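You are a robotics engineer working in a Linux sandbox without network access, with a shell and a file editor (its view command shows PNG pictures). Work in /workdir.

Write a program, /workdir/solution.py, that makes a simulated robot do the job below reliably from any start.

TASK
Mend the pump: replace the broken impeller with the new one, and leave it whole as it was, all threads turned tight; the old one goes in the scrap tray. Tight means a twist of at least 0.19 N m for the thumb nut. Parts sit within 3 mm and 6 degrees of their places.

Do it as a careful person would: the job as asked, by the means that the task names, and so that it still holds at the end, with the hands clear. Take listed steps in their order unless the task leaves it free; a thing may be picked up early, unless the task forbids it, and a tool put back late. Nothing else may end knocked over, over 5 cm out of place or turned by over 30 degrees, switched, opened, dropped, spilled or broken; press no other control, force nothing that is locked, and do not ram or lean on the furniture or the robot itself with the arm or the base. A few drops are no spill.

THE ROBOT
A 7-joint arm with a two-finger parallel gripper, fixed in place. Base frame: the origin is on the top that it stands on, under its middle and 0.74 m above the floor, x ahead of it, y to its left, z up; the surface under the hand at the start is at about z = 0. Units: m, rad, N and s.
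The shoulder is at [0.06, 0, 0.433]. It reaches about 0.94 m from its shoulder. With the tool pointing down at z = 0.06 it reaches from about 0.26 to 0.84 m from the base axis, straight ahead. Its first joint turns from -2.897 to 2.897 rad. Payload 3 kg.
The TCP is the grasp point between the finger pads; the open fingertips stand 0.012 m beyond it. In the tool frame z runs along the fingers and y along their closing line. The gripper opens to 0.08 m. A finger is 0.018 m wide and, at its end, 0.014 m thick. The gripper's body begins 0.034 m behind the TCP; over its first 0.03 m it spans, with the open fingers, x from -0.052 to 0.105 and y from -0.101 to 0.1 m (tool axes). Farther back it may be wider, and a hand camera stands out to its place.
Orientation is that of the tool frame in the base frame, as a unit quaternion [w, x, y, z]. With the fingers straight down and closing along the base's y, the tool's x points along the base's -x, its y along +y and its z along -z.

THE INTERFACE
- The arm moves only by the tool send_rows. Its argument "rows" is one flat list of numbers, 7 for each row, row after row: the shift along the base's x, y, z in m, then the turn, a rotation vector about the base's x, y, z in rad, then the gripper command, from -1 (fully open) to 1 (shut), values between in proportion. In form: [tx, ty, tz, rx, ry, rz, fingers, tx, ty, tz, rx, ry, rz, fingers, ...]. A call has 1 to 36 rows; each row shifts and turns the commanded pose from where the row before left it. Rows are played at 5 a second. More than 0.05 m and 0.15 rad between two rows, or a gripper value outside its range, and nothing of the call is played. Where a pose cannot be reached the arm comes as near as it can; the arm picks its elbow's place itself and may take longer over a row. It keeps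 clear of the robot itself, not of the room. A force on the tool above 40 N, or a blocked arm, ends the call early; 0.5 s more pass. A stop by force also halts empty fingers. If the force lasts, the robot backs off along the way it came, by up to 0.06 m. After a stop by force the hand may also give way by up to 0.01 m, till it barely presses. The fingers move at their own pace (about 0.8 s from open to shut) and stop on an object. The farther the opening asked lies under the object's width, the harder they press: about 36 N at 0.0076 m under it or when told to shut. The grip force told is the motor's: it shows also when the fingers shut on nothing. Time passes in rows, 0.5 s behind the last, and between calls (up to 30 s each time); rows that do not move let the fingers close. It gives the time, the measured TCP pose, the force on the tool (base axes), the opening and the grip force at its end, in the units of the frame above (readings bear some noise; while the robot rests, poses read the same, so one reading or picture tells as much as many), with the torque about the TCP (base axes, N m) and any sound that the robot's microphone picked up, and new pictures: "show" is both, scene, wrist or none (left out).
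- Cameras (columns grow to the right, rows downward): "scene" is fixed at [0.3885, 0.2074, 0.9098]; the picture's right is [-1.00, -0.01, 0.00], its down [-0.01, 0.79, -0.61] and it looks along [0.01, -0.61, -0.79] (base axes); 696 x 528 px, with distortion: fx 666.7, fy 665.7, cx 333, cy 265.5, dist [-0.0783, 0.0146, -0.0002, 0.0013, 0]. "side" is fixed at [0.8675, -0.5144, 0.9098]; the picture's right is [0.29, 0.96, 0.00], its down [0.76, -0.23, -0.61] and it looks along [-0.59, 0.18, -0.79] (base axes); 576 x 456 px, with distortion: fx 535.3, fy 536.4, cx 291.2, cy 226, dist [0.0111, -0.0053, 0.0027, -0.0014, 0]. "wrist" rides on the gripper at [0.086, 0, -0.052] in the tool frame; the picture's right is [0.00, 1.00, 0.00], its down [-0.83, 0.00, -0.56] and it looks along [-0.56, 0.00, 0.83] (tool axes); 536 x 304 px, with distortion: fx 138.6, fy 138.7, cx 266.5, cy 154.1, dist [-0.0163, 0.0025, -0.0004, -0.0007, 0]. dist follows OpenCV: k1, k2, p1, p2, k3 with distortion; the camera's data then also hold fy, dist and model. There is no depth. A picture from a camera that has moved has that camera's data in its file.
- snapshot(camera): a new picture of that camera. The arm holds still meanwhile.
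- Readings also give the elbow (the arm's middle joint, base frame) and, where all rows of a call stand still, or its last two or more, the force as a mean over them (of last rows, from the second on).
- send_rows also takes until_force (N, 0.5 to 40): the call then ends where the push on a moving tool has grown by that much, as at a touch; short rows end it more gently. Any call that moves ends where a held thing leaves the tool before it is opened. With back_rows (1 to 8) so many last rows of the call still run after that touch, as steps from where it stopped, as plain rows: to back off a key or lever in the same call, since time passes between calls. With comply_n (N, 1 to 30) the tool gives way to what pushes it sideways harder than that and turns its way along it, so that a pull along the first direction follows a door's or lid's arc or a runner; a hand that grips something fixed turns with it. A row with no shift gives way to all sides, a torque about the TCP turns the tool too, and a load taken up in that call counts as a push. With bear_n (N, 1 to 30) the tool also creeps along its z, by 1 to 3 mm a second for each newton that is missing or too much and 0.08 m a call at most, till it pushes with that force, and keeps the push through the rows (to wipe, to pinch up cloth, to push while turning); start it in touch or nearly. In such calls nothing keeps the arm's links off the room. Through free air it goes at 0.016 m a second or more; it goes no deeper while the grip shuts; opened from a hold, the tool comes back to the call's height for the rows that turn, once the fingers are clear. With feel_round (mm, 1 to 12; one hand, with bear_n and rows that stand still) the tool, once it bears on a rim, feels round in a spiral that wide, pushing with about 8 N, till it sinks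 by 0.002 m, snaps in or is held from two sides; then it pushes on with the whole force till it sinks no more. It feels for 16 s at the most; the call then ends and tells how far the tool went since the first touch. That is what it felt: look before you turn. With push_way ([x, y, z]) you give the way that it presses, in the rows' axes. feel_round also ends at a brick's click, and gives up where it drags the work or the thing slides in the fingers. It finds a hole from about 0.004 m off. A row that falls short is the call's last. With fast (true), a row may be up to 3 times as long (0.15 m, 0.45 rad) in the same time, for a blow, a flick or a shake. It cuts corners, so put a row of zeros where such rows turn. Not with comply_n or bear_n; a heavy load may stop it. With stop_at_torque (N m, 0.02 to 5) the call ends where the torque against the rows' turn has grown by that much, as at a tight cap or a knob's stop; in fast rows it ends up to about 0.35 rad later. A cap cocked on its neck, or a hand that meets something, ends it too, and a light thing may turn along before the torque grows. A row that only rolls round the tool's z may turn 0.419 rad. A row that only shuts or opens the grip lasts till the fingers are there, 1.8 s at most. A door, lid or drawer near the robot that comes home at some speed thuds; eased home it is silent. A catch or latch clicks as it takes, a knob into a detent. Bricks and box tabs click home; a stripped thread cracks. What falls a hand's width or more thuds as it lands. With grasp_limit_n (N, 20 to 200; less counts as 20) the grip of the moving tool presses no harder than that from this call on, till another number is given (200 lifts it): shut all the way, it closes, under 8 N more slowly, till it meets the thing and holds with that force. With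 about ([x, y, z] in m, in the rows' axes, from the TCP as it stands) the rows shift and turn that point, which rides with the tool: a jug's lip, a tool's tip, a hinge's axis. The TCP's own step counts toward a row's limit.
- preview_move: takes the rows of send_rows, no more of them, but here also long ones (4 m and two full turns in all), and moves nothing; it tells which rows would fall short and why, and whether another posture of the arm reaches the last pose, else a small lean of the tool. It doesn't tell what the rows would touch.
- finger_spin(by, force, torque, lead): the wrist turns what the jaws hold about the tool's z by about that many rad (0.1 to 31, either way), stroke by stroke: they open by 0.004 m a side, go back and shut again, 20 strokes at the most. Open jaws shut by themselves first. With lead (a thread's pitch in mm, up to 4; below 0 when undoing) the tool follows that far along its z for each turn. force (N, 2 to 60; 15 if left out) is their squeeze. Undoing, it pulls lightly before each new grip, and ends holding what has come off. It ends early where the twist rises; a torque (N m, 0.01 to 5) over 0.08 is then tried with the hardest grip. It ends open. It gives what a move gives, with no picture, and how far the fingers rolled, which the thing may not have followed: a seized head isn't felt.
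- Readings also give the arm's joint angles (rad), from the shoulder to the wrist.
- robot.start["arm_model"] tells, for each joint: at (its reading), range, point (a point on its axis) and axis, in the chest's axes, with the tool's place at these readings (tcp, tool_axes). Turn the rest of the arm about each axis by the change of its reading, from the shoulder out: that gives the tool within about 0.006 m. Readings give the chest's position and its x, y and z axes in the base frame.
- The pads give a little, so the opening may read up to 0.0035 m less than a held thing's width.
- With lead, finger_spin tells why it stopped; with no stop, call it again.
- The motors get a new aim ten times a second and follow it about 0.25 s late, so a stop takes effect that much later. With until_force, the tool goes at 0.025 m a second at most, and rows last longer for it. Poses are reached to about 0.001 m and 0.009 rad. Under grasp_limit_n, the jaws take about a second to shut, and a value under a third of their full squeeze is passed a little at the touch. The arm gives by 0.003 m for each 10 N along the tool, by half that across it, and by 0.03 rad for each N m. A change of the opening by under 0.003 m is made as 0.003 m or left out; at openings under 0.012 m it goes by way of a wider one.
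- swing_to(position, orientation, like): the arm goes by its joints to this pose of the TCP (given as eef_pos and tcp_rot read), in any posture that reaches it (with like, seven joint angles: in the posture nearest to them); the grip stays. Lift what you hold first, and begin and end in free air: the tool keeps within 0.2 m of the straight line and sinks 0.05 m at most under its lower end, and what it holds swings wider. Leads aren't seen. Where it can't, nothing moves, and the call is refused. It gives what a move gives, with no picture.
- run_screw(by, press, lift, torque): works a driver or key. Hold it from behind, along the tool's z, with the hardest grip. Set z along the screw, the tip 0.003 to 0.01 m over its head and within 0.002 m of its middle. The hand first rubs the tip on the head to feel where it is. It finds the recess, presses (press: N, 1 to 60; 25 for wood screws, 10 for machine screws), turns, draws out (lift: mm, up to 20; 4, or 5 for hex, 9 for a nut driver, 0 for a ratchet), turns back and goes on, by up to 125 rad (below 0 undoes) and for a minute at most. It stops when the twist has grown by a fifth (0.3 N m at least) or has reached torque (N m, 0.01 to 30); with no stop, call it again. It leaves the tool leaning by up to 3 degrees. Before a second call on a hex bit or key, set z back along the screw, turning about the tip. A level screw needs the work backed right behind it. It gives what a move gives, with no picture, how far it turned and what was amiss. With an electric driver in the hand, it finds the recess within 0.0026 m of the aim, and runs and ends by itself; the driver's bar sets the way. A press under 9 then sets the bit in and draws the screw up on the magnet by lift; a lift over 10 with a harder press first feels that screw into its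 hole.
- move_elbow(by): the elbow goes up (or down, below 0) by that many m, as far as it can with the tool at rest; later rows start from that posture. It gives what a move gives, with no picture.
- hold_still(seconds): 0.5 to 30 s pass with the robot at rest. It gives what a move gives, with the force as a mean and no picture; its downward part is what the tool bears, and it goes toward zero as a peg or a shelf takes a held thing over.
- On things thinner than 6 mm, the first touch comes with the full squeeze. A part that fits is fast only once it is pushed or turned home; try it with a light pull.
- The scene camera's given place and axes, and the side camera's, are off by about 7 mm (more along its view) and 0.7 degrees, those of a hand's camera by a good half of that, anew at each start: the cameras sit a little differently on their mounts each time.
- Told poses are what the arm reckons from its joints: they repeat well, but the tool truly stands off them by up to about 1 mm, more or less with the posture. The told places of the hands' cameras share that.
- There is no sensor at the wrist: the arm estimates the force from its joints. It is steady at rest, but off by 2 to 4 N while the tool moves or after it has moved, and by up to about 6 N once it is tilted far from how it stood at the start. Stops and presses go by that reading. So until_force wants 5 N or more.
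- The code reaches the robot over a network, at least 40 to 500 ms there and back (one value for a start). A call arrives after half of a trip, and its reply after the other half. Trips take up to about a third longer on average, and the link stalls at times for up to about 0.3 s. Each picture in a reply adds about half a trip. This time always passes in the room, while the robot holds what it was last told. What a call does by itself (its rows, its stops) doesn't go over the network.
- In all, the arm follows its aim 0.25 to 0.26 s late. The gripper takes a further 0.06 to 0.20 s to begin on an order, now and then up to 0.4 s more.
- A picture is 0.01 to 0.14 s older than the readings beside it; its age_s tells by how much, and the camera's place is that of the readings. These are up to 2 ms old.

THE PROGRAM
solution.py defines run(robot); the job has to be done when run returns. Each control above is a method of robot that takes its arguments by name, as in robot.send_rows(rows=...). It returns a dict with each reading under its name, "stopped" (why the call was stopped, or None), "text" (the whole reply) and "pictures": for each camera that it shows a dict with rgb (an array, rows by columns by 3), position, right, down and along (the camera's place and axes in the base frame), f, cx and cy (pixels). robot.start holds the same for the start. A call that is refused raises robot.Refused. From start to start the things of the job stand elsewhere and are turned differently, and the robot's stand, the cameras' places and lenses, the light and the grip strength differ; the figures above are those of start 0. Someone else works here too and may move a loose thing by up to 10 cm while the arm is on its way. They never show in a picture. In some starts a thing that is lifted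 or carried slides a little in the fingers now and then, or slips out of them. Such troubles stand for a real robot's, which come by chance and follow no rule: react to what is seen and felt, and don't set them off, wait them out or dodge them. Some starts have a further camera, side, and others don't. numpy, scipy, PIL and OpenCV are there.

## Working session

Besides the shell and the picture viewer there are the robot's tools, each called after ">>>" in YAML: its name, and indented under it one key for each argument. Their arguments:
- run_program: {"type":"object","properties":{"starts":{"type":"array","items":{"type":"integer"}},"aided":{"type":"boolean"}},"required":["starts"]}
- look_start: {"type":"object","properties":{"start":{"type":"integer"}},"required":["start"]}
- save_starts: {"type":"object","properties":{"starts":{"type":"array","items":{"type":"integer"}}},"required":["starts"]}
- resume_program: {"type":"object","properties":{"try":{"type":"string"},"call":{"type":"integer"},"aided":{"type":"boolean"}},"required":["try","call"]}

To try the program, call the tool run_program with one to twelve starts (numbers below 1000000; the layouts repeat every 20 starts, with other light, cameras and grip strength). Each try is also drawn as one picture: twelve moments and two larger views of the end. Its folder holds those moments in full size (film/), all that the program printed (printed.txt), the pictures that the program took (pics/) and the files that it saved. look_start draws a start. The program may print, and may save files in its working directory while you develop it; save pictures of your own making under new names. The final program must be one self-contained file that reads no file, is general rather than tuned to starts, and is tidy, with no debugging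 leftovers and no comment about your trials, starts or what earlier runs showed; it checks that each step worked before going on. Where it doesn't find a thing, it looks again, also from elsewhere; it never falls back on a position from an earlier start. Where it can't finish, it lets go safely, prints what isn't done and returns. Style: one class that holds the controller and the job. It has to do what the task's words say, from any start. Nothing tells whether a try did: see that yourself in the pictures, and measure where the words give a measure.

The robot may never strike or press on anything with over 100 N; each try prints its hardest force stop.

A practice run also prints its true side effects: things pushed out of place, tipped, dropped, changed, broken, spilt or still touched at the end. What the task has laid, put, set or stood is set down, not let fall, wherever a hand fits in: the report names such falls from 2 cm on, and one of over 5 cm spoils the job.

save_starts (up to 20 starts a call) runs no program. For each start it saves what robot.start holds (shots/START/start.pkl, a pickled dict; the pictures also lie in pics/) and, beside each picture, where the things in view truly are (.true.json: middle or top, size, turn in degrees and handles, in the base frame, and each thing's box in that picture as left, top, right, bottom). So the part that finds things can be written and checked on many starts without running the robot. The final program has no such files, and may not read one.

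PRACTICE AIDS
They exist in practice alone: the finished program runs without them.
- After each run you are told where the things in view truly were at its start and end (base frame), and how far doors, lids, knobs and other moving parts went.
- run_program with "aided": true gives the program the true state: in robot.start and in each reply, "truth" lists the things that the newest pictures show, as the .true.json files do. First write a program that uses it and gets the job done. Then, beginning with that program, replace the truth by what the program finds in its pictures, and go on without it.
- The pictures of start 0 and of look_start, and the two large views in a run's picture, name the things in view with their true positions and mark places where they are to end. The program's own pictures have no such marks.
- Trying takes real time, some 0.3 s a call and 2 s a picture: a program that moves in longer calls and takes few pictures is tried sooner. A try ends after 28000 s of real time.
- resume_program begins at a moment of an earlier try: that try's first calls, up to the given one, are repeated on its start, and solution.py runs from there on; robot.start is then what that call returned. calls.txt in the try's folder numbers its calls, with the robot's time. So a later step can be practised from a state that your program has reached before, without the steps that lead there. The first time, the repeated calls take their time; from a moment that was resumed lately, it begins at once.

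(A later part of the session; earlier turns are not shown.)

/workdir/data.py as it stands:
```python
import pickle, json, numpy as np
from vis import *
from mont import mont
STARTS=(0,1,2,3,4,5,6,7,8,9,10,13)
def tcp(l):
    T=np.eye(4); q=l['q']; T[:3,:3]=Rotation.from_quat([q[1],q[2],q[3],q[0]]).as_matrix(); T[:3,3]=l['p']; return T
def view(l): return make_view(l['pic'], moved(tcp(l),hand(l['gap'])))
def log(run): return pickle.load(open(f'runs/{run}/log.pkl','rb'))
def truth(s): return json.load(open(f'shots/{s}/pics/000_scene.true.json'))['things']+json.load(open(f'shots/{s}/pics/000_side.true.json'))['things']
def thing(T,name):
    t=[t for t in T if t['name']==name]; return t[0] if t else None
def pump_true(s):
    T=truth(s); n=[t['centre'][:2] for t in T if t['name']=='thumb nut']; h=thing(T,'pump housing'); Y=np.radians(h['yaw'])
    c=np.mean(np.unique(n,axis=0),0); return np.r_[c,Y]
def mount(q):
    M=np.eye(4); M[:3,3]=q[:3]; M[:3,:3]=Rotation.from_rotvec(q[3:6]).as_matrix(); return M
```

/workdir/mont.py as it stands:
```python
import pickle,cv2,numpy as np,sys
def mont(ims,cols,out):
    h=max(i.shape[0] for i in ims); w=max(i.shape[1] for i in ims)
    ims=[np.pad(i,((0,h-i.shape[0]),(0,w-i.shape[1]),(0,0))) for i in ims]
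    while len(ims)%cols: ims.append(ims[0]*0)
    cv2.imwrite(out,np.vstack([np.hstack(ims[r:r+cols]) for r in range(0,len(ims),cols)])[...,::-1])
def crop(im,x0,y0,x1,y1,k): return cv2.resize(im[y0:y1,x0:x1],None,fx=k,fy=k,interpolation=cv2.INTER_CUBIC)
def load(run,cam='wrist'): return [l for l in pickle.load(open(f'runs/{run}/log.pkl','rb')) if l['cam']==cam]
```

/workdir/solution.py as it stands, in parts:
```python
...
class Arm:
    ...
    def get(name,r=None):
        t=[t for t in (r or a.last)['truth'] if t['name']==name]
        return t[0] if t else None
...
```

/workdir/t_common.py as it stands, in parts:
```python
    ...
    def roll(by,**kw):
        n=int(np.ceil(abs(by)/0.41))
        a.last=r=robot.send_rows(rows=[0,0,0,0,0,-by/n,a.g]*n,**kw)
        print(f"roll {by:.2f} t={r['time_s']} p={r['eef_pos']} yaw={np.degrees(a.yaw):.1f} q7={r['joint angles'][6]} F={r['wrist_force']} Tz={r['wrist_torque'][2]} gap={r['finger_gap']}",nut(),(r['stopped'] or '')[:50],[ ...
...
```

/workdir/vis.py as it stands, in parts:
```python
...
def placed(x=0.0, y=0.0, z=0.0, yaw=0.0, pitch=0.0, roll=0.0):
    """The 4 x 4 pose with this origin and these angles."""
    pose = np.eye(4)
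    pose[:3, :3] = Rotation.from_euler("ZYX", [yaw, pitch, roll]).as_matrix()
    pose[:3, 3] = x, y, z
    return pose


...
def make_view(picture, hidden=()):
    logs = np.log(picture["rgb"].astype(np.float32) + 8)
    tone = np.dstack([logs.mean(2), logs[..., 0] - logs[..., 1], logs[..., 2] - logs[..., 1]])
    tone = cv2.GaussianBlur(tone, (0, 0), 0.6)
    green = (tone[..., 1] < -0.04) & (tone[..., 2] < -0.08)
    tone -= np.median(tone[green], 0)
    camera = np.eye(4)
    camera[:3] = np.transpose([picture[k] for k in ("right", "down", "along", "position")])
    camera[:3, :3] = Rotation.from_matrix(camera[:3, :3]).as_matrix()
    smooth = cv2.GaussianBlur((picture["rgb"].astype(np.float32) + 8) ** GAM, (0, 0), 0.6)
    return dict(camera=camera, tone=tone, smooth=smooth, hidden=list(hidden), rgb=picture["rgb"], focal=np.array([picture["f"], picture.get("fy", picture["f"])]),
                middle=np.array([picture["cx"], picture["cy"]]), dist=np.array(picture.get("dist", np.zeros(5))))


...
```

```bash
cd /workdir; cat > see.py <<'E'
import cv2
import numpy as np
from scipy.spatial.transform import Rotation

PI = np.pi

# Materials: log brightness, log(R/G) and log(B/G) against the bench top, then how far each may stray.
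TOP, WHITE, BLACK, WOOD, RED, BRASS, BLUE, ANY = range(8)
TONES = np.array([
    [[-0.2, 0.00, -0.01], [1.5, 0.07, 0.11]],
    [[0.30, 0.18, 0.09], [1.0, 0.07, 0.14]],
    [[-0.95, 0.16, 0.09], [0.7, 0.11, 0.19]],
    [[-0.1, 0.37, -0.18], [1.5, 0.13, 0.15]],
    [[-0.4, 1.05, 0.02], [1.5, 0.36, 0.22]],
    [[-0.6, 0.35, -0.75], [1.0, 0.28, 0.45]],
    [[-0.5, -0.12, 0.48], [1.0, 0.20, 0.25]]], np.float32)


def placed(x=0.0, y=0.0, z=0.0, yaw=0.0, pitch=0.0, roll=0.0):
    """The 4 x 4 pose with this origin and these angles."""
    pose = np.eye(4)
    pose[:3, :3] = Rotation.from_euler("ZYX", [yaw, pitch, roll]).as_matrix()
    pose[:3, 3] = x, y, z
    return pose


def apply(pose, points):
    return np.asarray(points) @ pose[:3, :3].T + pose[:3, 3]


def heading(pose):
    return np.arctan2(pose[1, 0], pose[0, 0])


def wrapped(angle, period=2 * PI):
    return (angle + period / 2) % period - period / 2


def prism(foot, head, material, smooth=False):
    """A convex solid between two polygons, which run counter-clockwise as seen from its head."""
    return np.array([foot, head], float), material, smooth


def disc(radius, z0, z1, material, x=0.0):
    ring = [(x + radius * np.cos(a), radius * np.sin(a)) for a in np.arange(20) * PI / 10]
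    return prism([(*p, z0) for p in ring], [(*p, z1) for p in ring], material, True)


def block(x0, x1, y0, y1, z0, z1, material=ANY):
    ring = [(x0, y0), (x1, y0), (x1, y1), (x0, y1)]
    return prism([(*p, z0) for p in ring], [(*p, z1) for p in ring], material)


def moved(pose, solids):
    return [(apply(pose, rings), material, smooth) for rings, material, smooth in solids]


def corners(solids):
    return np.vstack([rings.reshape(-1, 3) for rings, _, _ in solids])


def faces(rings):
    """Outward normals and offsets of a prism's faces: its sides, then its foot and its head."""
    foot, head = rings
    along = np.roll(foot, -1, 0) - foot
    axis = np.cross(along[0], along[1])
    normals = np.vstack([np.cross(along, head - foot), -axis, axis])
    normals /= np.linalg.norm(normals, axis=1)[:, None]
    return normals, np.sum(normals * np.vstack([foot, foot[0], head[0]]), 1)


def cast(eye, targets, solids, shrink=0.0):
    """How far each ray from the eye gets (1 is at its target) and the material that it meets."""
    rays = targets - eye
    depth, met = np.full(len(rays), np.inf), np.full(len(rays), TOP)
    for rings, material, _ in solids:
        normals, offsets = faces(rings)
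        rate = rays @ normals.T + 1e-12
        t = (offsets - shrink - normals @ eye) / rate
        enter = np.where(rate < 0, t, 0).max(1)
        hit = (enter < np.where(rate > 0, t, np.inf).min(1)) & (enter < depth)
        depth[hit], met[hit] = enter[hit], material
    return depth, met


def outline(eye, solids, spacing):
    """Evenly spaced points on the edges that face the eye, and the edges' directions there."""
    starts, ends = [], []
    for rings, _, smooth in solids:
        normals, offsets = faces(rings)
        front = normals @ eye > offsets
        side, before = front[:-2], np.roll(front[:-2], 1)
        upright = side != before if smooth else side | before
        starts += [rings[0][side | front[-2]], rings[1][side | front[-1]], rings[0][upright]]
        ends += [np.roll(rings[0], -1, 0)[side | front[-2]], np.roll(rings[1], -1, 0)[side | front[-1]], rings[1][upright]]
    starts, steps = np.vstack(starts), np.vstack(ends) - np.vstack(starts)
    lengths = np.linalg.norm(steps, axis=1)
    run = np.cumsum(lengths)
    at = np.arange(spacing / 2, run[-1], spacing)
    edge = np.searchsorted(run, at)
    ways = steps[edge] / lengths[edge, None]
    return starts[edge] + ways * (at - run[edge] + lengths[edge])[:, None], ways


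def impeller(material, vanes):
    vane = [block(-0.0202, 0.0202, -0.0014, 0.0014, 0.0012, 0.0132, material)]
    hub = [disc(0.0204, 0, 0.0012, material), disc(0.0076, 0.0012, 0.0243, material), disc(0.0031, 0.023, 0.0245, ANY)]
    return hub + [solid for yaw in vanes for solid in moved(placed(yaw=yaw), vane)]


def gripper(gap):
    """Fingers and body in the tool frame."""
    solids = [block(-0.034, 0.034, -0.104, 0.104, -0.11, -0.034)]
    tip = block(-0.0105, 0.0105, gap / 2 - 0.001, gap / 2 + 0.015, -0.008, 0.0125)
    root = block(-0.013, 0.013, gap / 2 + 0.002, gap / 2 + 0.03, -0.034, 0)
    finger = [tip, prism(root[0][0], tip[0][0], ANY)]
    return solids + finger + moved(placed(yaw=PI), finger)


# The things of the job. Each stands on its own z = 0; the pump's x runs through both studs.
STUD = 0.054
NUT = [disc(0.0086, 0, 0.034, BRASS), disc(0.0131, 0.034, 0.0483, BLACK)]
HOUSING = [disc(0.0293, 0, 0.035, WHITE), disc(0.0152, 0.035, 0.06, WHITE), disc(0.0119, 0.059, 0.0602, ANY),
           block(-STUD, STUD, -0.0088, 0.0088, 0, 0.0058, WHITE),
           disc(0.0121, 0, 0.006, WHITE, STUD), disc(0.0121, 0, 0.006, WHITE, -STUD),
           *moved(placed(z=0.0182, roll=PI / 2), [disc(0.0109, 0.026, 0.0572, WHITE)])]
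MOTOR = [block(-0.0894, 0.0894, -0.0594, 0.0594, 0, 0.013, WOOD), block(-0.033, 0.033, -0.027, 0.027, 0.013, 0.045),
         block(-0.021, 0.021, 0.027, 0.051, 0.018, 0.042, BLUE), disc(0.0322, 0.045, 0.06, BLACK),
         block(-0.065, 0.065, -0.0114, 0.0114, 0.054, 0.0598, BLACK)]
NEW_IMPELLER, OLD_IMPELLER = impeller(WHITE, (0, PI / 2)), impeller(WOOD, (0,))
PUMP = MOTOR + moved(placed(z=0.06), HOUSING) + moved(placed(STUD, 0, 0.066), NUT) + moved(placed(-STUD, 0, 0.066), NUT)
TRAY = [block(-0.0635, 0.0635, -0.049, 0.049, 0, 0.0245, RED)]
LEAFLET = moved(placed(y=-0.076, roll=-0.521), [block(-0.21, 0.21, -0.001, 0.001, 0, 0.303, WHITE)])


def make_view(picture, hidden=(), mount=np.eye(4)):
    rgb = picture["rgb"].astype(np.float32) + 8
    logs = np.log(rgb)
    tone = cv2.GaussianBlur(np.dstack([logs.mean(2), logs[..., 0] - logs[..., 1], logs[..., 2] - logs[..., 1]]), (0, 0), 0.6)
    green = (tone[..., 1] < 0) & (tone[..., 1] + tone[..., 2] < -0.26)
    tone -= np.median(tone[green], 0)
    likeness = [1 / (1 + np.sum(((tone - middle) / width) ** 2, 2) ** 3) for middle, width in TONES]
    camera = np.eye(4)
    camera[:3] = np.transpose([picture[key] for key in ("right", "down", "along", "position")])
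    camera[:3, :3] = Rotation.from_matrix(camera[:3, :3]).as_matrix()
    return dict(camera=camera @ mount, rgb=cv2.GaussianBlur(rgb, (0, 0), 0.6), raw=picture["rgb"], likeness=likeness, hidden=list(hidden),
                focal=np.array([picture["f"], picture.get("fy", picture["f"])]),
                middle=np.array([picture["cx"], picture["cy"]]), dist=picture.get("dist", np.zeros(5)))


def project(view, points):
    local = (points - view["camera"][:3, 3]) @ view["camera"][:3, :3]
    x, y = np.moveaxis(local[..., :2] / np.maximum(local[..., 2:], 1e-4), -1, 0)
    k1, k2, p1, p2, k3 = view["dist"]
    r2 = np.minimum(x * x + y * y, 1.3 * np.sum((view["middle"] / view["focal"]) ** 2))
    radial = 1 + r2 * (k1 + r2 * (k2 + r2 * k3))
    u = x * radial + 2 * p1 * np.clip(x * y, -r2, r2) + p2 * (r2 + 2 * np.minimum(x * x, r2))
    v = y * radial + 2 * p2 * np.clip(x * y, -r2, r2) + p1 * (r2 + 2 * np.minimum(y * y, r2))
    return np.stack([u, v], -1) * view["focal"] + view["middle"]


def sample(image, pixels):
    """The image at a two-dimensional array of pixels; 0 outside it."""
    return cv2.remap(image, np.clip(pixels, -99, 9999).astype(np.float32), None, cv2.INTER_LINEAR)


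def in_sight(view, points, margin=0, solids=()):
    pixels = project(view, points)
    framed = np.all((pixels >= margin) & (pixels < np.array(view["rgb"].shape[1::-1]) - 1 - margin), -1)
    depth, _ = cast(view["camera"][:3, 3], points, [*solids, *view["hidden"]], 1e-4)
    return framed & (depth > 1)


def edges(view, solids, reach):
    """Visible edge points of the solids, their normals in the picture, where the picture has them, and how clearly."""
    eye = view["camera"][:3, 3]
    points, ways = outline(eye, solids, 1.5 * np.linalg.norm(corners(solids).mean(0) - eye) / view["focal"][0])
    seen = in_sight(view, points, reach + 2, solids)
    points, ways = points[seen], ways[seen]
    pixels = project(view, points)
    if not len(points):
        return points, pixels, pixels, np.zeros(0)
    normals = (project(view, points + 1e-4 * ways) - pixels)[:, ::-1] * (1, -1)
    normals /= np.linalg.norm(normals, axis=1)[:, None] + 1e-12
    steps = np.arange(-reach - 1, reach + 1.1, 0.25)
    across = sample(view["rgb"], pixels[:, None] + normals[:, None] * steps[:, None])
    change = (across[:, 6:] - across[:, :-6]) / across.mean((1, 2))[:, None, None]
    slope = np.linalg.norm(change - 0.7 * change.mean(2, keepdims=True), axis=2) / 0.15
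    before, here, after, steps = slope[:, :-2], slope[:, 1:-1], slope[:, 2:], steps[4:-4]
    clarity = np.minimum(here, 1) * (here >= np.maximum(before, after))
    best = np.arange(len(points)), np.argmax(clarity * np.exp(-(steps / reach) ** 2), 1)
    between = (before - after)[best] / np.minimum((before - 2 * here + after)[best], -1e-6)
    return points, normals, pixels + normals * (steps[best[1]] + 0.125 * np.clip(between, -1, 1))[:, None], clarity[best]


def fit(views, solids, pose_of, spread, reaches=(3, 2, 1.5, 1.5), mount_of=lambda p: np.eye(4)):
    """Lays the solids' edges on the pictures'. Gives the parameters, each held near 0 by its spread, and the share that fits."""
    p = np.zeros(len(spread))

    def remounted(q):
        return [{**view, "camera": view["camera"] @ mount_of(q)} for view in views]

    def misses(q):
        step = pose_of(q) @ np.linalg.inv(pose_of(p))
        return np.concatenate([np.sum((project(view, apply(step, points)) - seen) * normals, 1)
                               for view, (points, normals, seen, _) in zip(remounted(q), found)])

    for reach in reaches:
        found = [edges(view, moved(pose_of(p), solids), reach) for view in remounted(p)]
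        clarity = np.concatenate([match[3] for match in found])
        if len(clarity) < 20:
            return p, 0.0
        miss = left = misses(p)
        slopes = np.transpose([misses(p + 0.01 * step) - miss for step in np.diag(spread)]) / 0.01
        for _ in range(5):
            weighted = slopes.T * clarity / (1 + (left / (0.3 * reach)) ** 2)
            change = -np.linalg.solve(weighted @ slopes + 3 * np.eye(len(p)), weighted @ miss + 3 * p / spread)
            left = miss + slopes @ change
        p = p + change * spread
    return p, float(np.mean(clarity / (1 + (left / 0.7) ** 2)))


def probes(view, solids):
    """Points that cover the solids and a rim round them in this view, and the material that belongs at each."""
    eye, points = view["camera"][:3, 3], corners(solids)
    middle = (points.min(0) + points.max(0)) / 2
    axes = np.linalg.svd([middle - eye])[2]
    local = (points - eye) @ axes.T
    flat = local[:, 1:] / np.maximum(local[:, :1] / ((middle - eye) @ axes[0]), 0.3)
    step = np.sqrt(np.prod(np.ptp(flat, axis=0))) / 18
    grid = np.dstack(np.meshgrid(*map(np.arange, flat.min(0) - 3 * step, flat.max(0) + 3.5 * step, (step, step))))
    targets = middle + grid.reshape(-1, 2) @ axes[1:]
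    depth, met = cast(eye, targets, solids)
    hit = np.isfinite(depth)
    near = cv2.dilate(hit.reshape(grid.shape[:2]).astype(np.uint8), cv2.getStructuringElement(cv2.MORPH_ELLIPSE, (7, 7))).ravel() > 0
    points = eye + (targets - eye) * np.where(hit, depth, 1)[:, None]
    keep = near & (met != ANY)
    return points[keep], met[keep]


def match(views, solids, shifts=np.zeros((1, 3))):
    """How well the colours agree with the solids, from 0 to 1, for each shift of them."""
    sums, counts, wanted = np.zeros((ANY, len(shifts))), np.zeros(ANY), np.zeros(ANY)
    for view in views:
        points, materials = probes(view, solids)
        seen = in_sight(view, points)
        wanted += np.bincount(materials, minlength=ANY)
        for material in np.unique(materials[seen]):
            these = points[seen & (materials == material)]
            sums[material] += sample(view["likeness"][material], project(view, these + shifts[:, None])).sum(1)
            counts[material] += len(these)
    weights = np.sqrt(wanted) / np.sqrt(wanted).sum()
    return np.exp(weights @ np.log(np.maximum((sums + 0.02 * wanted[:, None]) / (0.8 * counts + 0.22 * wanted + 1e-9)[:, None], 0.02)))


def sweep(views, solids, place, span, yaws):
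    """The best colour match within span of a place and among these yaws, as (score, x, y, yaw)."""
    ticks = np.linspace(-span, span, 9)
    shifts = np.array([(x, y, 0) for x in ticks for y in ticks])
    found = []
    for yaw in yaws:
        scores = match(views, moved(placed(*place, 0, yaw), solids), shifts)
        found.append((scores.max(), *(place + shifts[scores.argmax(), :2]), yaw))
    return max(found)


def blobs(view, solids, material, count):
    """The places on the bench where a patch of this material and about this size has bare top round it."""
    cell, low, high = 0.004, corners(solids).min(0), corners(solids).max(0)
    ticks = np.arange(-0.9, 0.9, cell)
    x, y = np.meshgrid(ticks, ticks)
    pixels = project(view, np.dstack([x, y, np.full_like(x, np.mean(corners([s for s in solids if s[1] == material])[:, 2]))]))
    size = np.sort(high - low)[1:] / cell
    inner, outer = int(0.7 * size[0]) | 1, int(1.3 * size[1] + 6) | 1
    patch, top = (sample(view["likeness"][m], pixels) for m in (material, TOP))
    score = cv2.blur(patch, (inner, inner)) * cv2.blur(top, (outer, outer)) ** 2 * (np.abs(np.hypot(x, y) - 0.52) < 0.38)
    peaks = np.argwhere((score == cv2.dilate(score, np.ones((2 * inner + 1,) * 2))) & (score > 0.03))
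    return [ticks[[column, row]] for row, column in sorted(peaks, key=lambda peak: -score[tuple(peak)])[:count]]


def settle(views, solids, place, span, period):
    """Finds the solids within span of a place: (score, pose)."""
    yaws = np.arange(0, period - 1e-6, PI / 12) if period else [0.0]
    _, x, y, yaw = sweep(views, solids, np.array(place), span, yaws)
    _, x, y, yaw = sweep(views, solids, np.array((x, y)), span / 4, yaw + PI / 36 * np.arange(-2, 3) if period else yaws)
    found = []
    for turn in np.arange(0, period - 1e-6, PI / 12) if 0 < period < 3 else [0.0]:
        def pose_of(p):
            return placed(x + p[0], y + p[1], 0, yaw + turn + p[2] * bool(period))
        p, share = fit(views, solids, pose_of, (span / 3, span / 3, 0.1))
        found.append((share, pose_of(p)))
    share, pose = max(found, key=lambda entry: entry[0])
    return float(match(views, moved(pose, solids))[0]), share, pose


def draw(view, solids, k=5, pad=14, box=None):
    eye = view["camera"][:3, 3]
    points, _ = outline(eye, solids, 0.6 * np.linalg.norm(corners(solids).mean(0) - eye) / view["focal"][0])
    px = project(view, points[in_sight(view, points, 0, solids)])
    im = cv2.resize(view["raw"], None, fx=k, fy=k, interpolation=cv2.INTER_CUBIC)
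    for u, v in px:
        cv2.circle(im, (int((u + .5) * k), int((v + .5) * k)), 1 if k > 2 else 0, (255, 0, 255), -1)
    if box is None:
        if not len(px): return im[:50, :50]
        box = (*np.maximum(px.min(0) - pad, 0).astype(int), *(px.max(0) + pad).astype(int))
    return im[box[1] * k:box[3] * k, box[0] * k:box[2] * k]
E
sed -e 's/from vis import/from see import/' -e 's/hand(l/gripper(l/' data.py > data2.py
cat > t5.py <<'E'
from data2 import *
import time,sys
cam=sys.argv[1]
for s in [s for s in range(20) if s!=11]:
    st=pickle.load(open(f'shots/{s}/start.pkl','rb')); T=truth(s); t=pump_true(s)
    v=make_view(st['pictures'][cam]); out=f'{s:2}'
    for name,S,m,span,per in (('pump',PUMP,WOOD,.05,2*PI),('new impeller',NEW_IMPELLER,WHITE,.012,PI/2),('scrap tray',TRAY,RED,.03,PI)):
        t0=time.time()
        R=sorted([settle([v],S,b,span,per) for b in blobs(v,S,m,4)],key=lambda r:-r[0])
        tt=t if name=='pump' else (np.r_[thing(T,name)['centre'][:2],np.radians(thing(T,name)['yaw'])] if thing(T,name) else np.full(3,np.nan))
        if not R: out+=' | none'; continue
        P=R[0][2]
        out+=f" | {np.linalg.norm(P[:2,3]-tt[:2])*1e3:4.0f}mm {np.degrees(wrapped(heading(P)-tt[2],per)):4.0f} "+' '.join(f'{r[0]:.2f}/{r[1]:.2f}' for r in R[:2]).ljust(19)+f' {time.time()-t0:.1f}s'
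    print(out)
E
python t5.py scene; python t5.py side
```

```text
 0 |   19mm    0 0.86/0.64 0.32/0.13 0.8s |   19mm   -0 0.86/0.63 0.66/0.33 0.5s |   30mm   -1 0.75/0.42           0.1s
 1 |   12mm    0 0.80/0.56 0.33/0.21 0.5s |  843mm   -1 0.67/0.13 0.56/0.22 0.5s |   14mm    1 0.81/0.55           0.1s
 2 |   15mm    0 0.78/0.61 0.31/0.19 0.8s |   17mm   -1 0.85/0.71 0.66/0.24 0.5s |  nanmm  nan 0.78/0.74           0.1s
 3 |   22mm   -0 0.79/0.48 0.29/0.19 0.5s |   30mm   -2 0.80/0.63 0.68/0.15 0.5s |   19mm  -85 0.67/0.22           0.1s
 4 |   12mm    0 0.79/0.67 0.32/0.17 1.0s |   11mm   -2 0.77/0.71 0.59/0.24 0.5s |  nanmm  nan 0.78/0.60           0.1s
 5 |   16mm   -0 0.85/0.65 0.32/0.21 1.0s |   16mm    1 0.70/0.66 0.58/0.20 0.6s |   23mm   77 0.66/0.26           0.1s
 6 |   18mm    1 0.88/0.68 0.33/0.17 0.5s |   18mm   -0 0.83/0.66 0.61/0.33 0.5s |  nanmm  nan 0.50/0.16           0.1s
 7 |   11mm    0 0.83/0.60 0.31/0.18 0.8s |   13mm    0 0.87/0.68 0.60/0.22 0.6s |   12mm   -0 0.79/0.63           0.1s
 8 |   17mm    1 0.85/0.54 0.25/0.22 0.8s |   14mm    2 0.90/0.69 0.68/0.33 0.6s |   12mm    0 0.89/0.55           0.1s
 9 |    5mm   -0 0.86/0.60 0.30/0.19 0.8s |    7mm   -1 0.86/0.69 0.65/0.18 0.5s |  nanmm  nan 0.81/0.65           0.1s
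10 |    5mm   -1 0.81/0.62 0.33/0.22 0.8s |    5mm   -0 0.88/0.73 0.73/0.34 0.5s |    5mm   -1 0.86/0.44           0.1s
12 |    5mm    1 0.87/0.70 0.34/0.21 0.8s |    7mm    1 0.85/0.70 0.63/0.19 0.5s |   11mm    2 0.84/0.61           0.1s
13 |    8mm   -1 0.87/0.65 0.34/0.23 0.8s |    8mm   -2 0.88/0.75 0.60/0.23 0.5s |  nanmm  nan 0.77/0.51 0.70/0.16 0.2s
14 |    7mm    0 0.75/0.63 0.34/0.23 1.0s |   13mm    0 0.79/0.74 0.59/0.14 0.5s |   26mm  -75 0.67/0.16           0.1s
15 |   20mm    0 0.86/0.68 0.30/0.22 1.0s |   19mm   -4 0.86/0.65 0.66/0.32 0.5s |   16mm    0 0.88/0.61           0.1s
16 |    7mm   -0 0.77/0.56 0.34/0.19 0.5s |   10mm   -5 0.82/0.69 0.65/0.28 0.5s |    9mm    1 0.75/0.61           0.1s
17 |   30mm   -1 0.80/0.31 0.34/0.14 0.5s |   36mm    2 0.82/0.61 0.63/0.35 0.5s |   34mm    1 0.81/0.49           0.1s
18 |   16mm   -0 0.79/0.54 0.31/0.16 0.5s |   17mm   -3 0.78/0.63 0.58/0.30 0.5s |   17mm   -0 0.82/0.64           0.1s
19 |   13mm    1 0.83/0.65 0.34/0.21 0.7s |   17mm    0 0.84/0.73 0.66/0.25 0.5s |  nanmm  nan 0.81/0.63           0.1s
 0 |   10mm   -0 0.82/0.60 0.32/0.22 0.5s |   10mm   -1 0.73/0.65 0.65/0.22 0.5s |   15mm   -0 0.76/0.74           0.1s
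 1 |    4mm    0 0.53/0.59 0.25/0.14 0.8s |  535mm  -41 0.64/0.23 0.64/0.23 0.5s |   38mm  -80 0.38/0.13           0.1s
 2 |    1mm    0 0.71/0.63 0.23/0.16 0.8s |    2mm   -0 0.68/0.64 0.58/0.19 0.5s |  nanmm  nan 0.81/0.70           0.1s
 3 |    9mm    0 0.88/0.66 0.29/0.19 0.8s |    8mm    1 0.85/0.62 0.68/0.30 0.5s |    8mm    1 0.71/0.34           0.1s
 4 |   14mm   -0 0.82/0.51           0.3s |   10mm   12 0.78/0.58 0.66/0.27 0.5s |  nanmm  nan 0.78/0.52           0.1s
 5 |    5mm   -0 0.86/0.65 0.31/0.17 1.1s |    6mm    0 0.82/0.68 0.65/0.18 0.4s |   92mm  -69 0.37/0.09           0.1s
 6 |    7mm   -0 0.60/0.60 0.34/0.22 1.0s |    8mm    0 0.86/0.65 0.56/0.23 0.5s |  nanmm  nan 0.85/0.67           0.1s
 7 |    9mm    0 0.80/0.71 0.29/0.17 0.5s |    9mm   -1 0.87/0.67 0.59/0.22 0.5s |    5mm    6 0.75/0.36           0.1s
 8 |   10mm   -0 0.74/0.57 0.21/0.15 0.5s |   12mm    6 0.78/0.66 0.63/0.36 0.5s |   13mm   -5 0.71/0.44           0.1s
 9 |    9mm    0 0.78/0.63           0.3s |    8mm    1 0.76/0.76 0.69/0.42 0.5s |  nanmm  nan 0.72/0.25           0.1s
10 |    7mm    0 0.72/0.65 0.35/0.20 0.5s |  208mm   -5 0.61/0.24 0.54/0.19 0.5s |    8mm    1 0.80/0.63           0.1s
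12 |   14mm    0 0.78/0.65 0.25/0.19 0.6s |   14mm    1 0.86/0.72 0.60/0.20 0.5s |   11mm    1 0.88/0.65 0.84/0.46 0.1s
13 |    8mm    0 0.88/0.70 0.29/0.19 0.8s |    7mm   -3 0.88/0.72 0.67/0.31 0.6s |  nanmm  nan 0.86/0.53           0.1s
14 |    8mm   -0 0.88/0.59 0.88/0.59 1.1s |    6mm   -1 0.85/0.72 0.66/0.27 0.5s |   18mm  -21 0.62/0.19           0.1s
15 |    8mm   -0 0.86/0.66 0.31/0.18 0.7s |    9mm   -1 0.86/0.65 0.59/0.21 0.4s |    9mm   -1 0.83/0.60           0.1s
16 |   11mm   -1 0.69/0.63 0.24/0.18 0.5s |   12mm    0 0.79/0.66 0.66/0.22 0.5s |   10mm   -1 0.74/0.71           0.1s
17 |    5mm   -0 0.58/0.66 0.30/0.15 0.8s |    5mm   -0 0.70/0.64 0.54/0.26 0.5s |    7mm   -1 0.73/0.64           0.1s
18 |   10mm    0 0.78/0.63 0.31/0.14 0.8s |    8mm    2 0.68/0.57 0.66/0.36 0.5s |    6mm    0 0.86/0.65           0.1s
19 |    5mm   -0 0.79/0.73 0.23/0.14 0.6s |    6mm   -2 0.87/0.76 0.62/0.26 0.5s |  nanmm  nan 0.78/0.59           0.1s
```

```bash
cd /workdir; cat > t6.py <<'E'
from data2 import *
ims=[]
for s,cam in ((1,'scene'),(1,'side'),(10,'side')):
    st=pickle.load(open(f'shots/{s}/start.pkl','rb'))
    v=make_view(st['pictures'][cam]); L=v['likeness']
    ims+=[v['raw'],(np.dstack([L[WHITE],L[TOP],L[BLACK]])*255).astype(np.uint8),(np.dstack([L[RED],L[WOOD],L[BRASS]])*255).astype(np.uint8)]
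mont(ims,3,'v/a.png')
E
python t6.py
```

```text
(no output)
```

View /workdir/v/a.png

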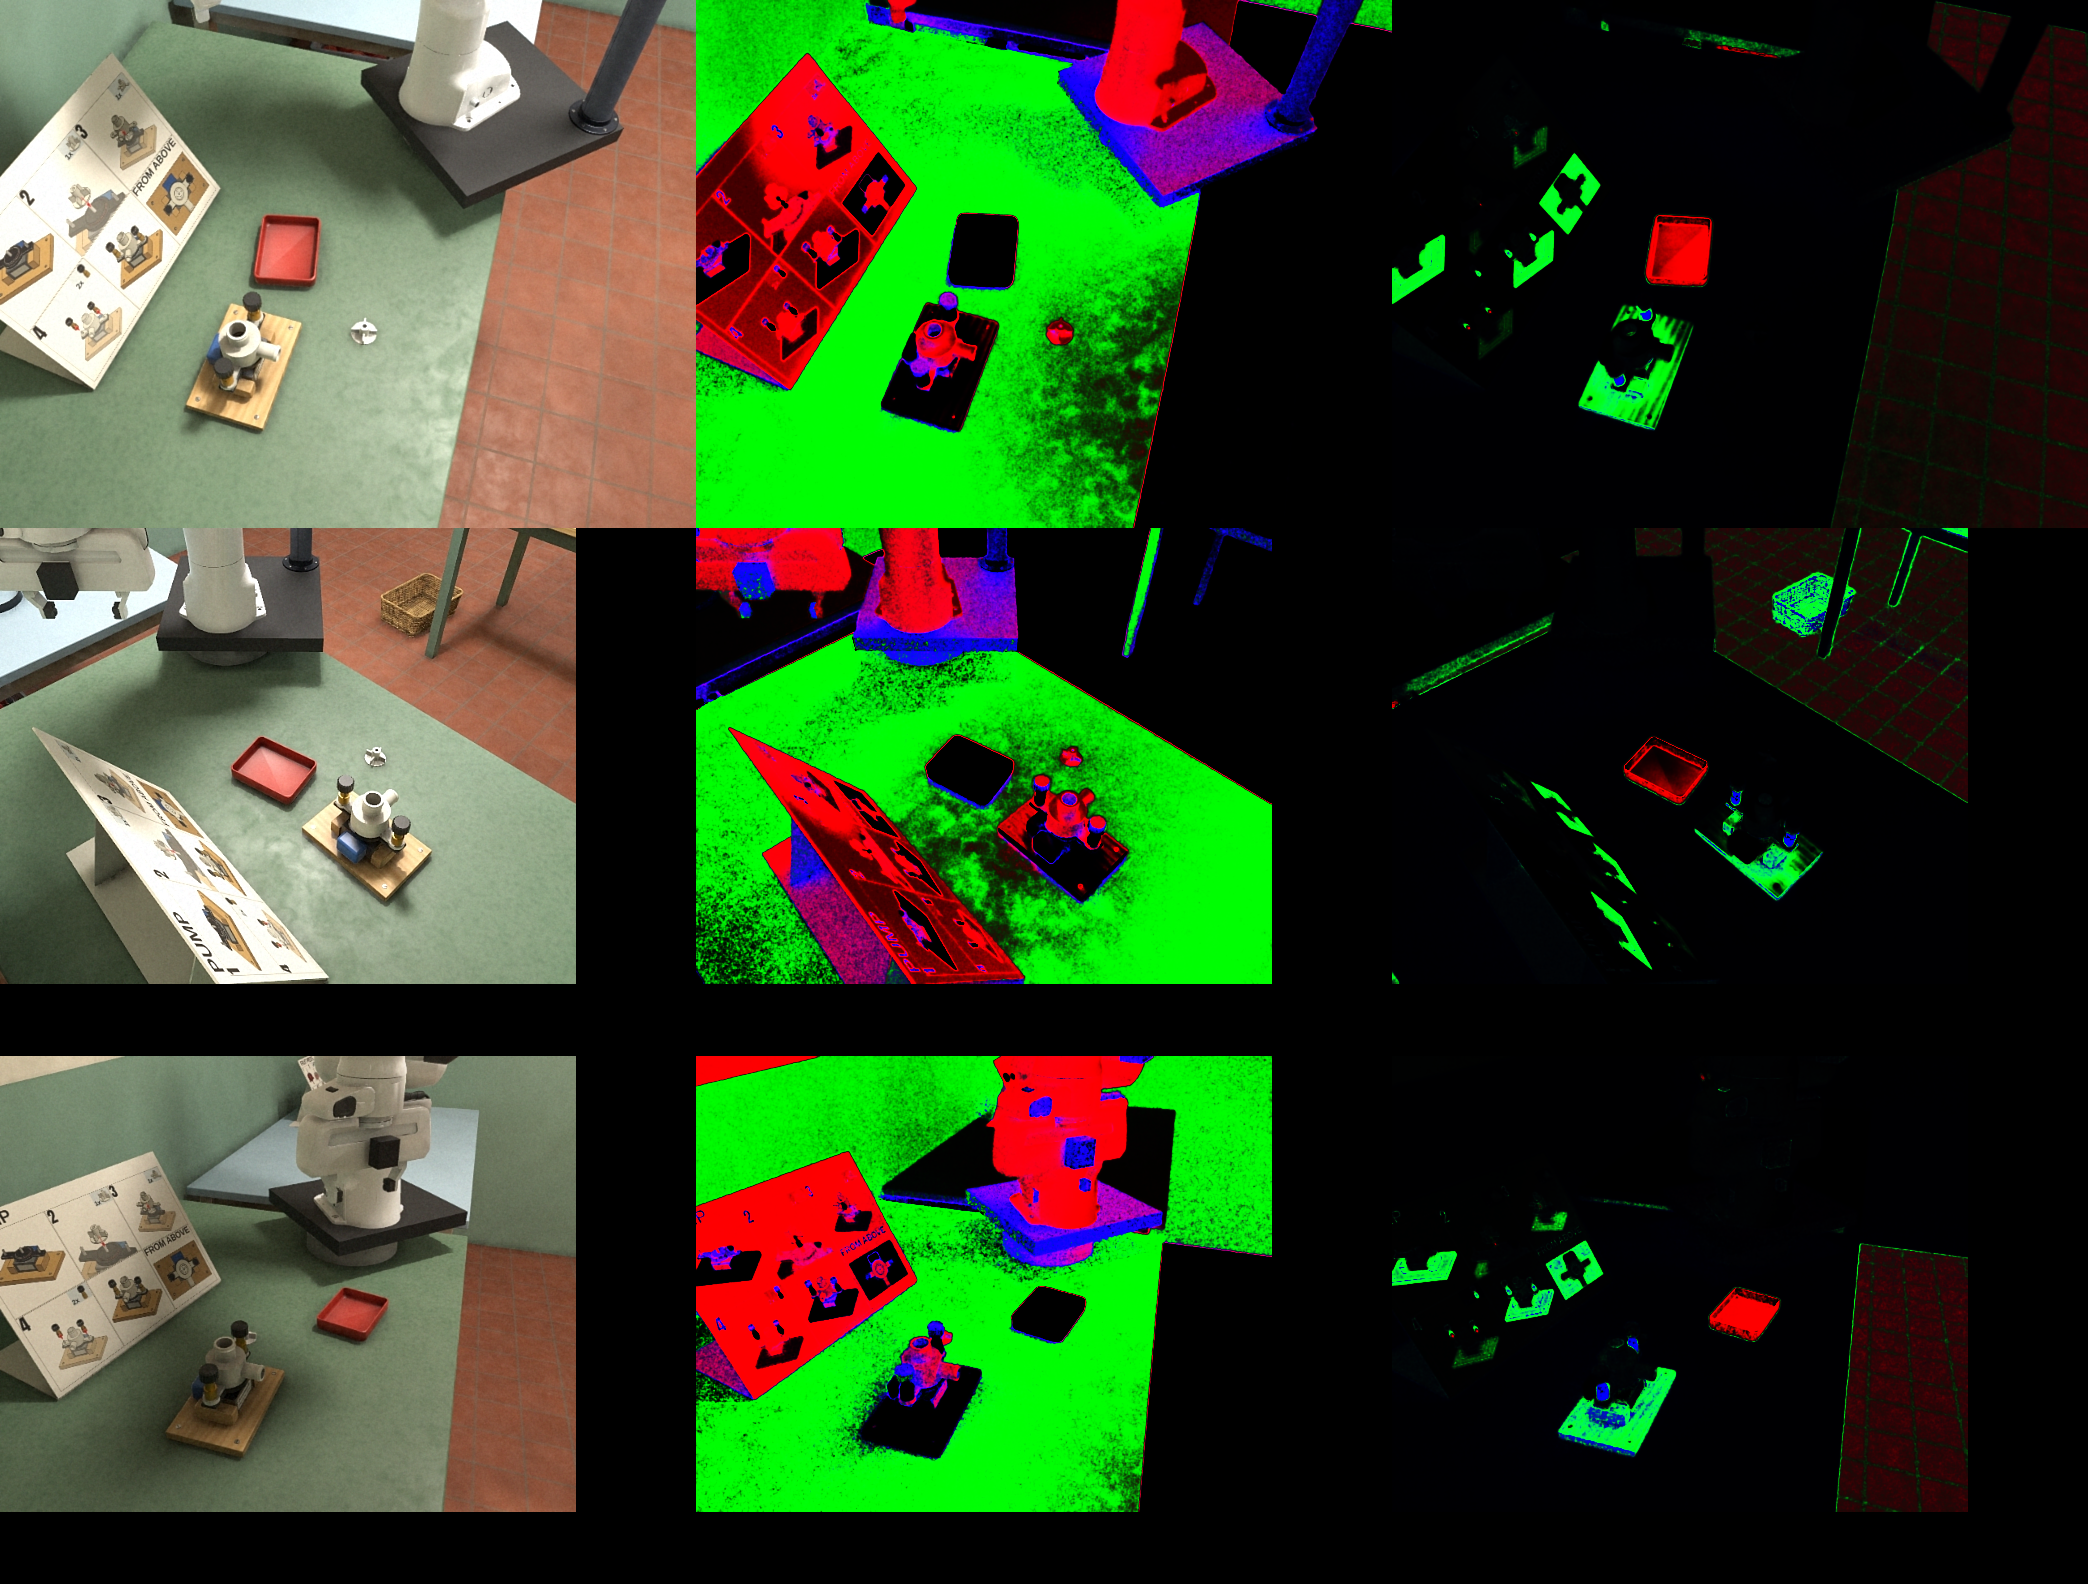

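```bash
cd /workdir; python - <<'E'
s=open('see.py').read()
a=s.index('TONES = '); b=s.index('def placed')
s=s[:a]+'''TONES = np.array([
    [[-0.2, 0.01, 0.00], [1.5, 0.08, 0.13]],
    [[0.30, 0.18, 0.11], [1.0, 0.07, 0.16]],
    [[-0.95, 0.16, 0.09], [0.7, 0.10, 0.19]],
    [[-0.1, 0.36, -0.16], [1.5, 0.13, 0.17]],
    [[-0.3, 1.05, 0.03], [1.5, 0.40, 0.22]],
    [[-0.6, 0.35, -0.75], [1.0, 0.28, 0.42]],
    [[-0.5, -0.12, 0.48], [1.0, 0.20, 0.25]]], np.float32)


'''+s[b:]
s=s.replace('''    likeness = [1 / (1 + np.sum(((tone - middle) / width) ** 2, 2) ** 3) for middle, width in TONES]
''','''    likeness = np.array([1 / (1 + np.sum(((tone - middle) / width) ** 2, 2) ** 3) for middle, width in TONES])
    likeness /= likeness.sum(0) - np.minimum(likeness[WHITE], likeness[BLACK]) + 0.05
''')
s=s.replace('''        p, share = fit(views, solids, pose_of, (span / 3, span / 3, 0.1))
''','''        p, share = fit(views, solids, pose_of, (span / 3, span / 3, 0.1), (max(3, 2 * wide), max(2, wide), 2, 1.5, 1.5))
''')
s=s.replace('''    found = []
    for turn in''','''    found = []
    wide = round(0.15 * span * views[0]["focal"][0] / np.linalg.norm(views[0]["camera"][:3, 3] - (x, y, 0)))
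    for turn in''')
s=s.replace('''    return [ticks[[column, row]] for row, column in sorted(peaks, key=lambda peak: -score[tuple(peak)])[:count]]''','''    places = ticks[peaks[np.argsort(-score[tuple(peaks.T)]), ::-1]]
    return places[in_sight(view, np.c_[places, np.full(len(places), height)])][:count]''')
s=s.replace('''    pixels = project(view, np.dstack([x, y, np.full_like(x, np.mean(corners([s for s in solids if s[1] == material])[:, 2]))]))''','''    height = np.mean(corners([solid for solid in solids if solid[1] == material])[:, 2])
    pixels = project(view, np.dstack([x, y, np.full_like(x, height)]))''')
open('see.py','w').write(s)
E
cat > t7.py <<'E'
from data2 import *
import time,sys
# scene picture with the arm over the pump, and the wrist overview
_,PM=pickle.load(open('ba1.0.pkl','rb'))
ims=[]
for s in STARTS:
    L=log(f'014_start{s}'); T=truth(s)+L[0]['truth']+L[1]['truth']
    st=pickle.load(open(f'shots/{s}/start.pkl','rb'))
    w=make_view(L[0]['pic'],moved(tcp(L[0]),gripper(.08)),mount(PM[s][3:])); sc=make_view(L[1]['pic']); s0=make_view(st['pictures']['scene'])
    pumpS=moved(placed(PM[s][0],PM[s][1],0,PM[s][2]),PUMP); out=f'{s:2}'
    for V in ([w],[s0],[w,s0]):
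        t0=time.time()
        R=sorted([settle(V,LEAFLET,b,.15,2*PI) for b in blobs(V[0],LEAFLET,WHITE,3)],key=lambda r:-r[0]*r[1])
        if not R: out+=' | none'; continue
        P=R[0][2]; t=thing(T,'leaflet'); tt=np.r_[apply(placed(*t['centre'][:2],0,np.radians(t['yaw'])),[0,-.019,0])[:2],np.radians(t['yaw'])] if t else np.full(3,np.nan)
        out+=f" | {np.linalg.norm(P[:2,3]-tt[:2])*1e3:4.0f}mm {np.degrees(wrapped(heading(P)-tt[2])):4.0f} "+' '.join(f'{r[0]:.2f}/{r[1]:.2f}' for r in R[:2]).ljust(19)+f' {time.time()-t0:.1f}s'
    ims.append(draw(w,moved(P,LEAFLET),k=1,box=(0,0,536,304)))
    print(out)
mont(ims,3,'v/a.png')
E
python t5.py scene | cut -c1-130; python t7.py
```

```text
 0 |   19mm    0 0.82/0.64 0.26/0.16 1.1s |   19mm   -1 0.87/0.63 0.67/0.32 0.6s |   16mm   -1 0.72/0.60 0.51/0.39 0.2s
 1 |   12mm    0 0.81/0.56 0.31/0.19 1.1s |   14mm   -1 0.83/0.59 0.66/0.11 0.6s |   14mm   -1 0.84/0.56 0.41/0.29 0.2s
 2 |   15mm    0 0.76/0.61 0.29/0.21 0.9s |   17mm   -1 0.85/0.71 0.66/0.20 0.6s |  nanmm  nan 0.80/0.74 0.45/0.18 0.2s
 3 |   22mm   -0 0.78/0.48 0.28/0.15 1.2s |   30mm   -2 0.83/0.63 0.66/0.15 0.6s |   16mm  -83 0.72/0.25 0.69/0.16 0.3s
 4 |   12mm    0 0.77/0.67 0.29/0.20 1.0s |   11mm   -2 0.78/0.71 0.56/0.25 0.5s |  nanmm  nan 0.71/0.25 0.48/0.07 0.2s
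 5 |   16mm   -0 0.83/0.66 0.28/0.20 1.0s |   16mm    1 0.84/0.66 0.55/0.23 0.5s |   17mm   -1 0.75/0.70 0.45/0.16 0.2s
 6 |   18mm    1 0.82/0.68 0.29/0.20 0.8s |   18mm   -0 0.81/0.66 0.57/0.19 0.6s |  nanmm  nan 0.48/0.19 0.48/0.09 0.2s
 7 |   11mm    0 0.80/0.60 0.30/0.18 1.0s |   13mm    0 0.85/0.68 0.57/0.23 0.5s |   12mm    0 0.83/0.62 0.45/0.10 0.2s
 8 |   17mm    0 0.81/0.54 0.26/0.13 1.0s |   14mm    2 0.88/0.69 0.66/0.33 0.5s |   12mm    0 0.88/0.55 0.47/0.13 0.1s
 9 |    5mm   -0 0.83/0.59 0.31/0.19 1.0s |    7mm   -1 0.85/0.69 0.67/0.19 0.5s |  nanmm  nan 0.85/0.65 0.44/0.13 0.2s
10 |    5mm   -1 0.78/0.62 0.31/0.20 1.0s |    5mm   -0 0.85/0.73 0.70/0.34 0.5s |    6mm   -0 0.87/0.59 0.87/0.60 0.2s
12 |    5mm    1 0.84/0.70 0.32/0.21 0.9s |    7mm    1 0.85/0.70 0.65/0.19 0.5s |   11mm    1 0.85/0.61 0.85/0.61 0.2s
13 |    8mm   -1 0.81/0.66 0.30/0.20 1.0s |    8mm   -2 0.86/0.75 0.64/0.20 0.5s |  nanmm  nan 0.82/0.62 0.82/0.42 0.2s
14 |    7mm    0 0.74/0.62 0.31/0.20 0.7s |   13mm    0 0.83/0.74 0.57/0.14 0.5s |   35mm  -72 0.69/0.18 0.45/0.11 0.2s
15 |   20mm    0 0.81/0.67 0.28/0.28 0.9s |   19mm   -1 0.85/0.66 0.64/0.18 0.5s |   16mm    0 0.87/0.61 0.53/0.31 0.2s
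16 |    7mm   -0 0.76/0.56 0.29/0.17 1.0s |    9mm    3 0.82/0.69 0.62/0.27 0.5s |    9mm    1 0.73/0.63 0.44/0.17 0.2s
17 |   24mm   -1 0.70/0.32 0.30/0.16 0.9s |   36mm    2 0.82/0.60 0.61/0.35 0.5s |   27mm    1 0.76/0.54 0.71/0.43 0.3s
18 |   16mm   -0 0.78/0.54 0.31/0.16 0.9s |   17mm   -1 0.85/0.64 0.64/0.16 0.5s |   17mm   -0 0.84/0.64 0.84/0.65 0.2s
19 |   13mm    1 0.80/0.65 0.31/0.22 0.9s |   17mm    0 0.82/0.73 0.65/0.24 0.5s |  nanmm  nan 0.83/0.63 0.47/0.09 0.1s
 0 |  191mm  114 0.41/0.26           0.1s |   16mm   -0 0.75/0.54 0.59/0.16 0.3s |   16mm    0 0.74/0.34           0.2s
 1 |  143mm  130 0.54/0.11 0.30/0.04 0.2s |   13mm   -1 0.77/0.67 0.51/0.22 0.2s |   15mm   -1 0.72/0.40 0.24/0.04 0.3s
 2 |   86mm  110 0.48/0.15           0.1s |   25mm    1 0.78/0.66 0.68/0.31 0.3s |   18mm   -4 0.74/0.18           0.2s
 3 |  372mm  -59 0.22/0.05           0.1s |  157mm    3 0.65/0.17 0.58/0.13 0.3s |   10mm    1 0.71/0.33           0.2s
 4 |  368mm  -34 0.35/0.10 0.30/0.08 0.2s |   12mm    0 0.80/0.67 0.59/0.29 0.3s |   12mm    0 0.75/0.55 0.24/0.05 0.3s
 5 | none |   19mm   -0 0.74/0.78 0.36/0.17 0.3s | none
 6 |  nanmm  nan 0.62/0.15           0.1s |  nanmm  nan 0.62/0.27 0.59/0.14 0.3s |  nanmm  nan 0.73/0.46           0.2s
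 7 |  152mm  -78 0.60/0.35           0.1s |   21mm   -1 0.67/0.41 0.56/0.17 0.3s |  205mm  155 0.54/0.14           0.2s
 8 |  160mm -179 0.43/0.37           0.1s |   21mm   -0 0.74/0.38           0.1s |  313mm  -51 0.35/0.07           0.2s
 9 |  159mm  -50 0.59/0.15           0.1s |   57mm    7 0.68/0.13 0.57/0.15 0.2s |    8mm   -1 0.70/0.42           0.2s
10 |  224mm  -83 0.35/0.12           0.1s |  544mm  137 0.64/0.16 0.49/0.13 0.2s |   17mm    7 0.68/0.16           0.2s
13 |  326mm  -46 0.47/0.09           0.1s |  185mm  179 0.64/0.29 0.52/0.13 0.3s |    4mm   -0 0.73/0.54           0.2s
```

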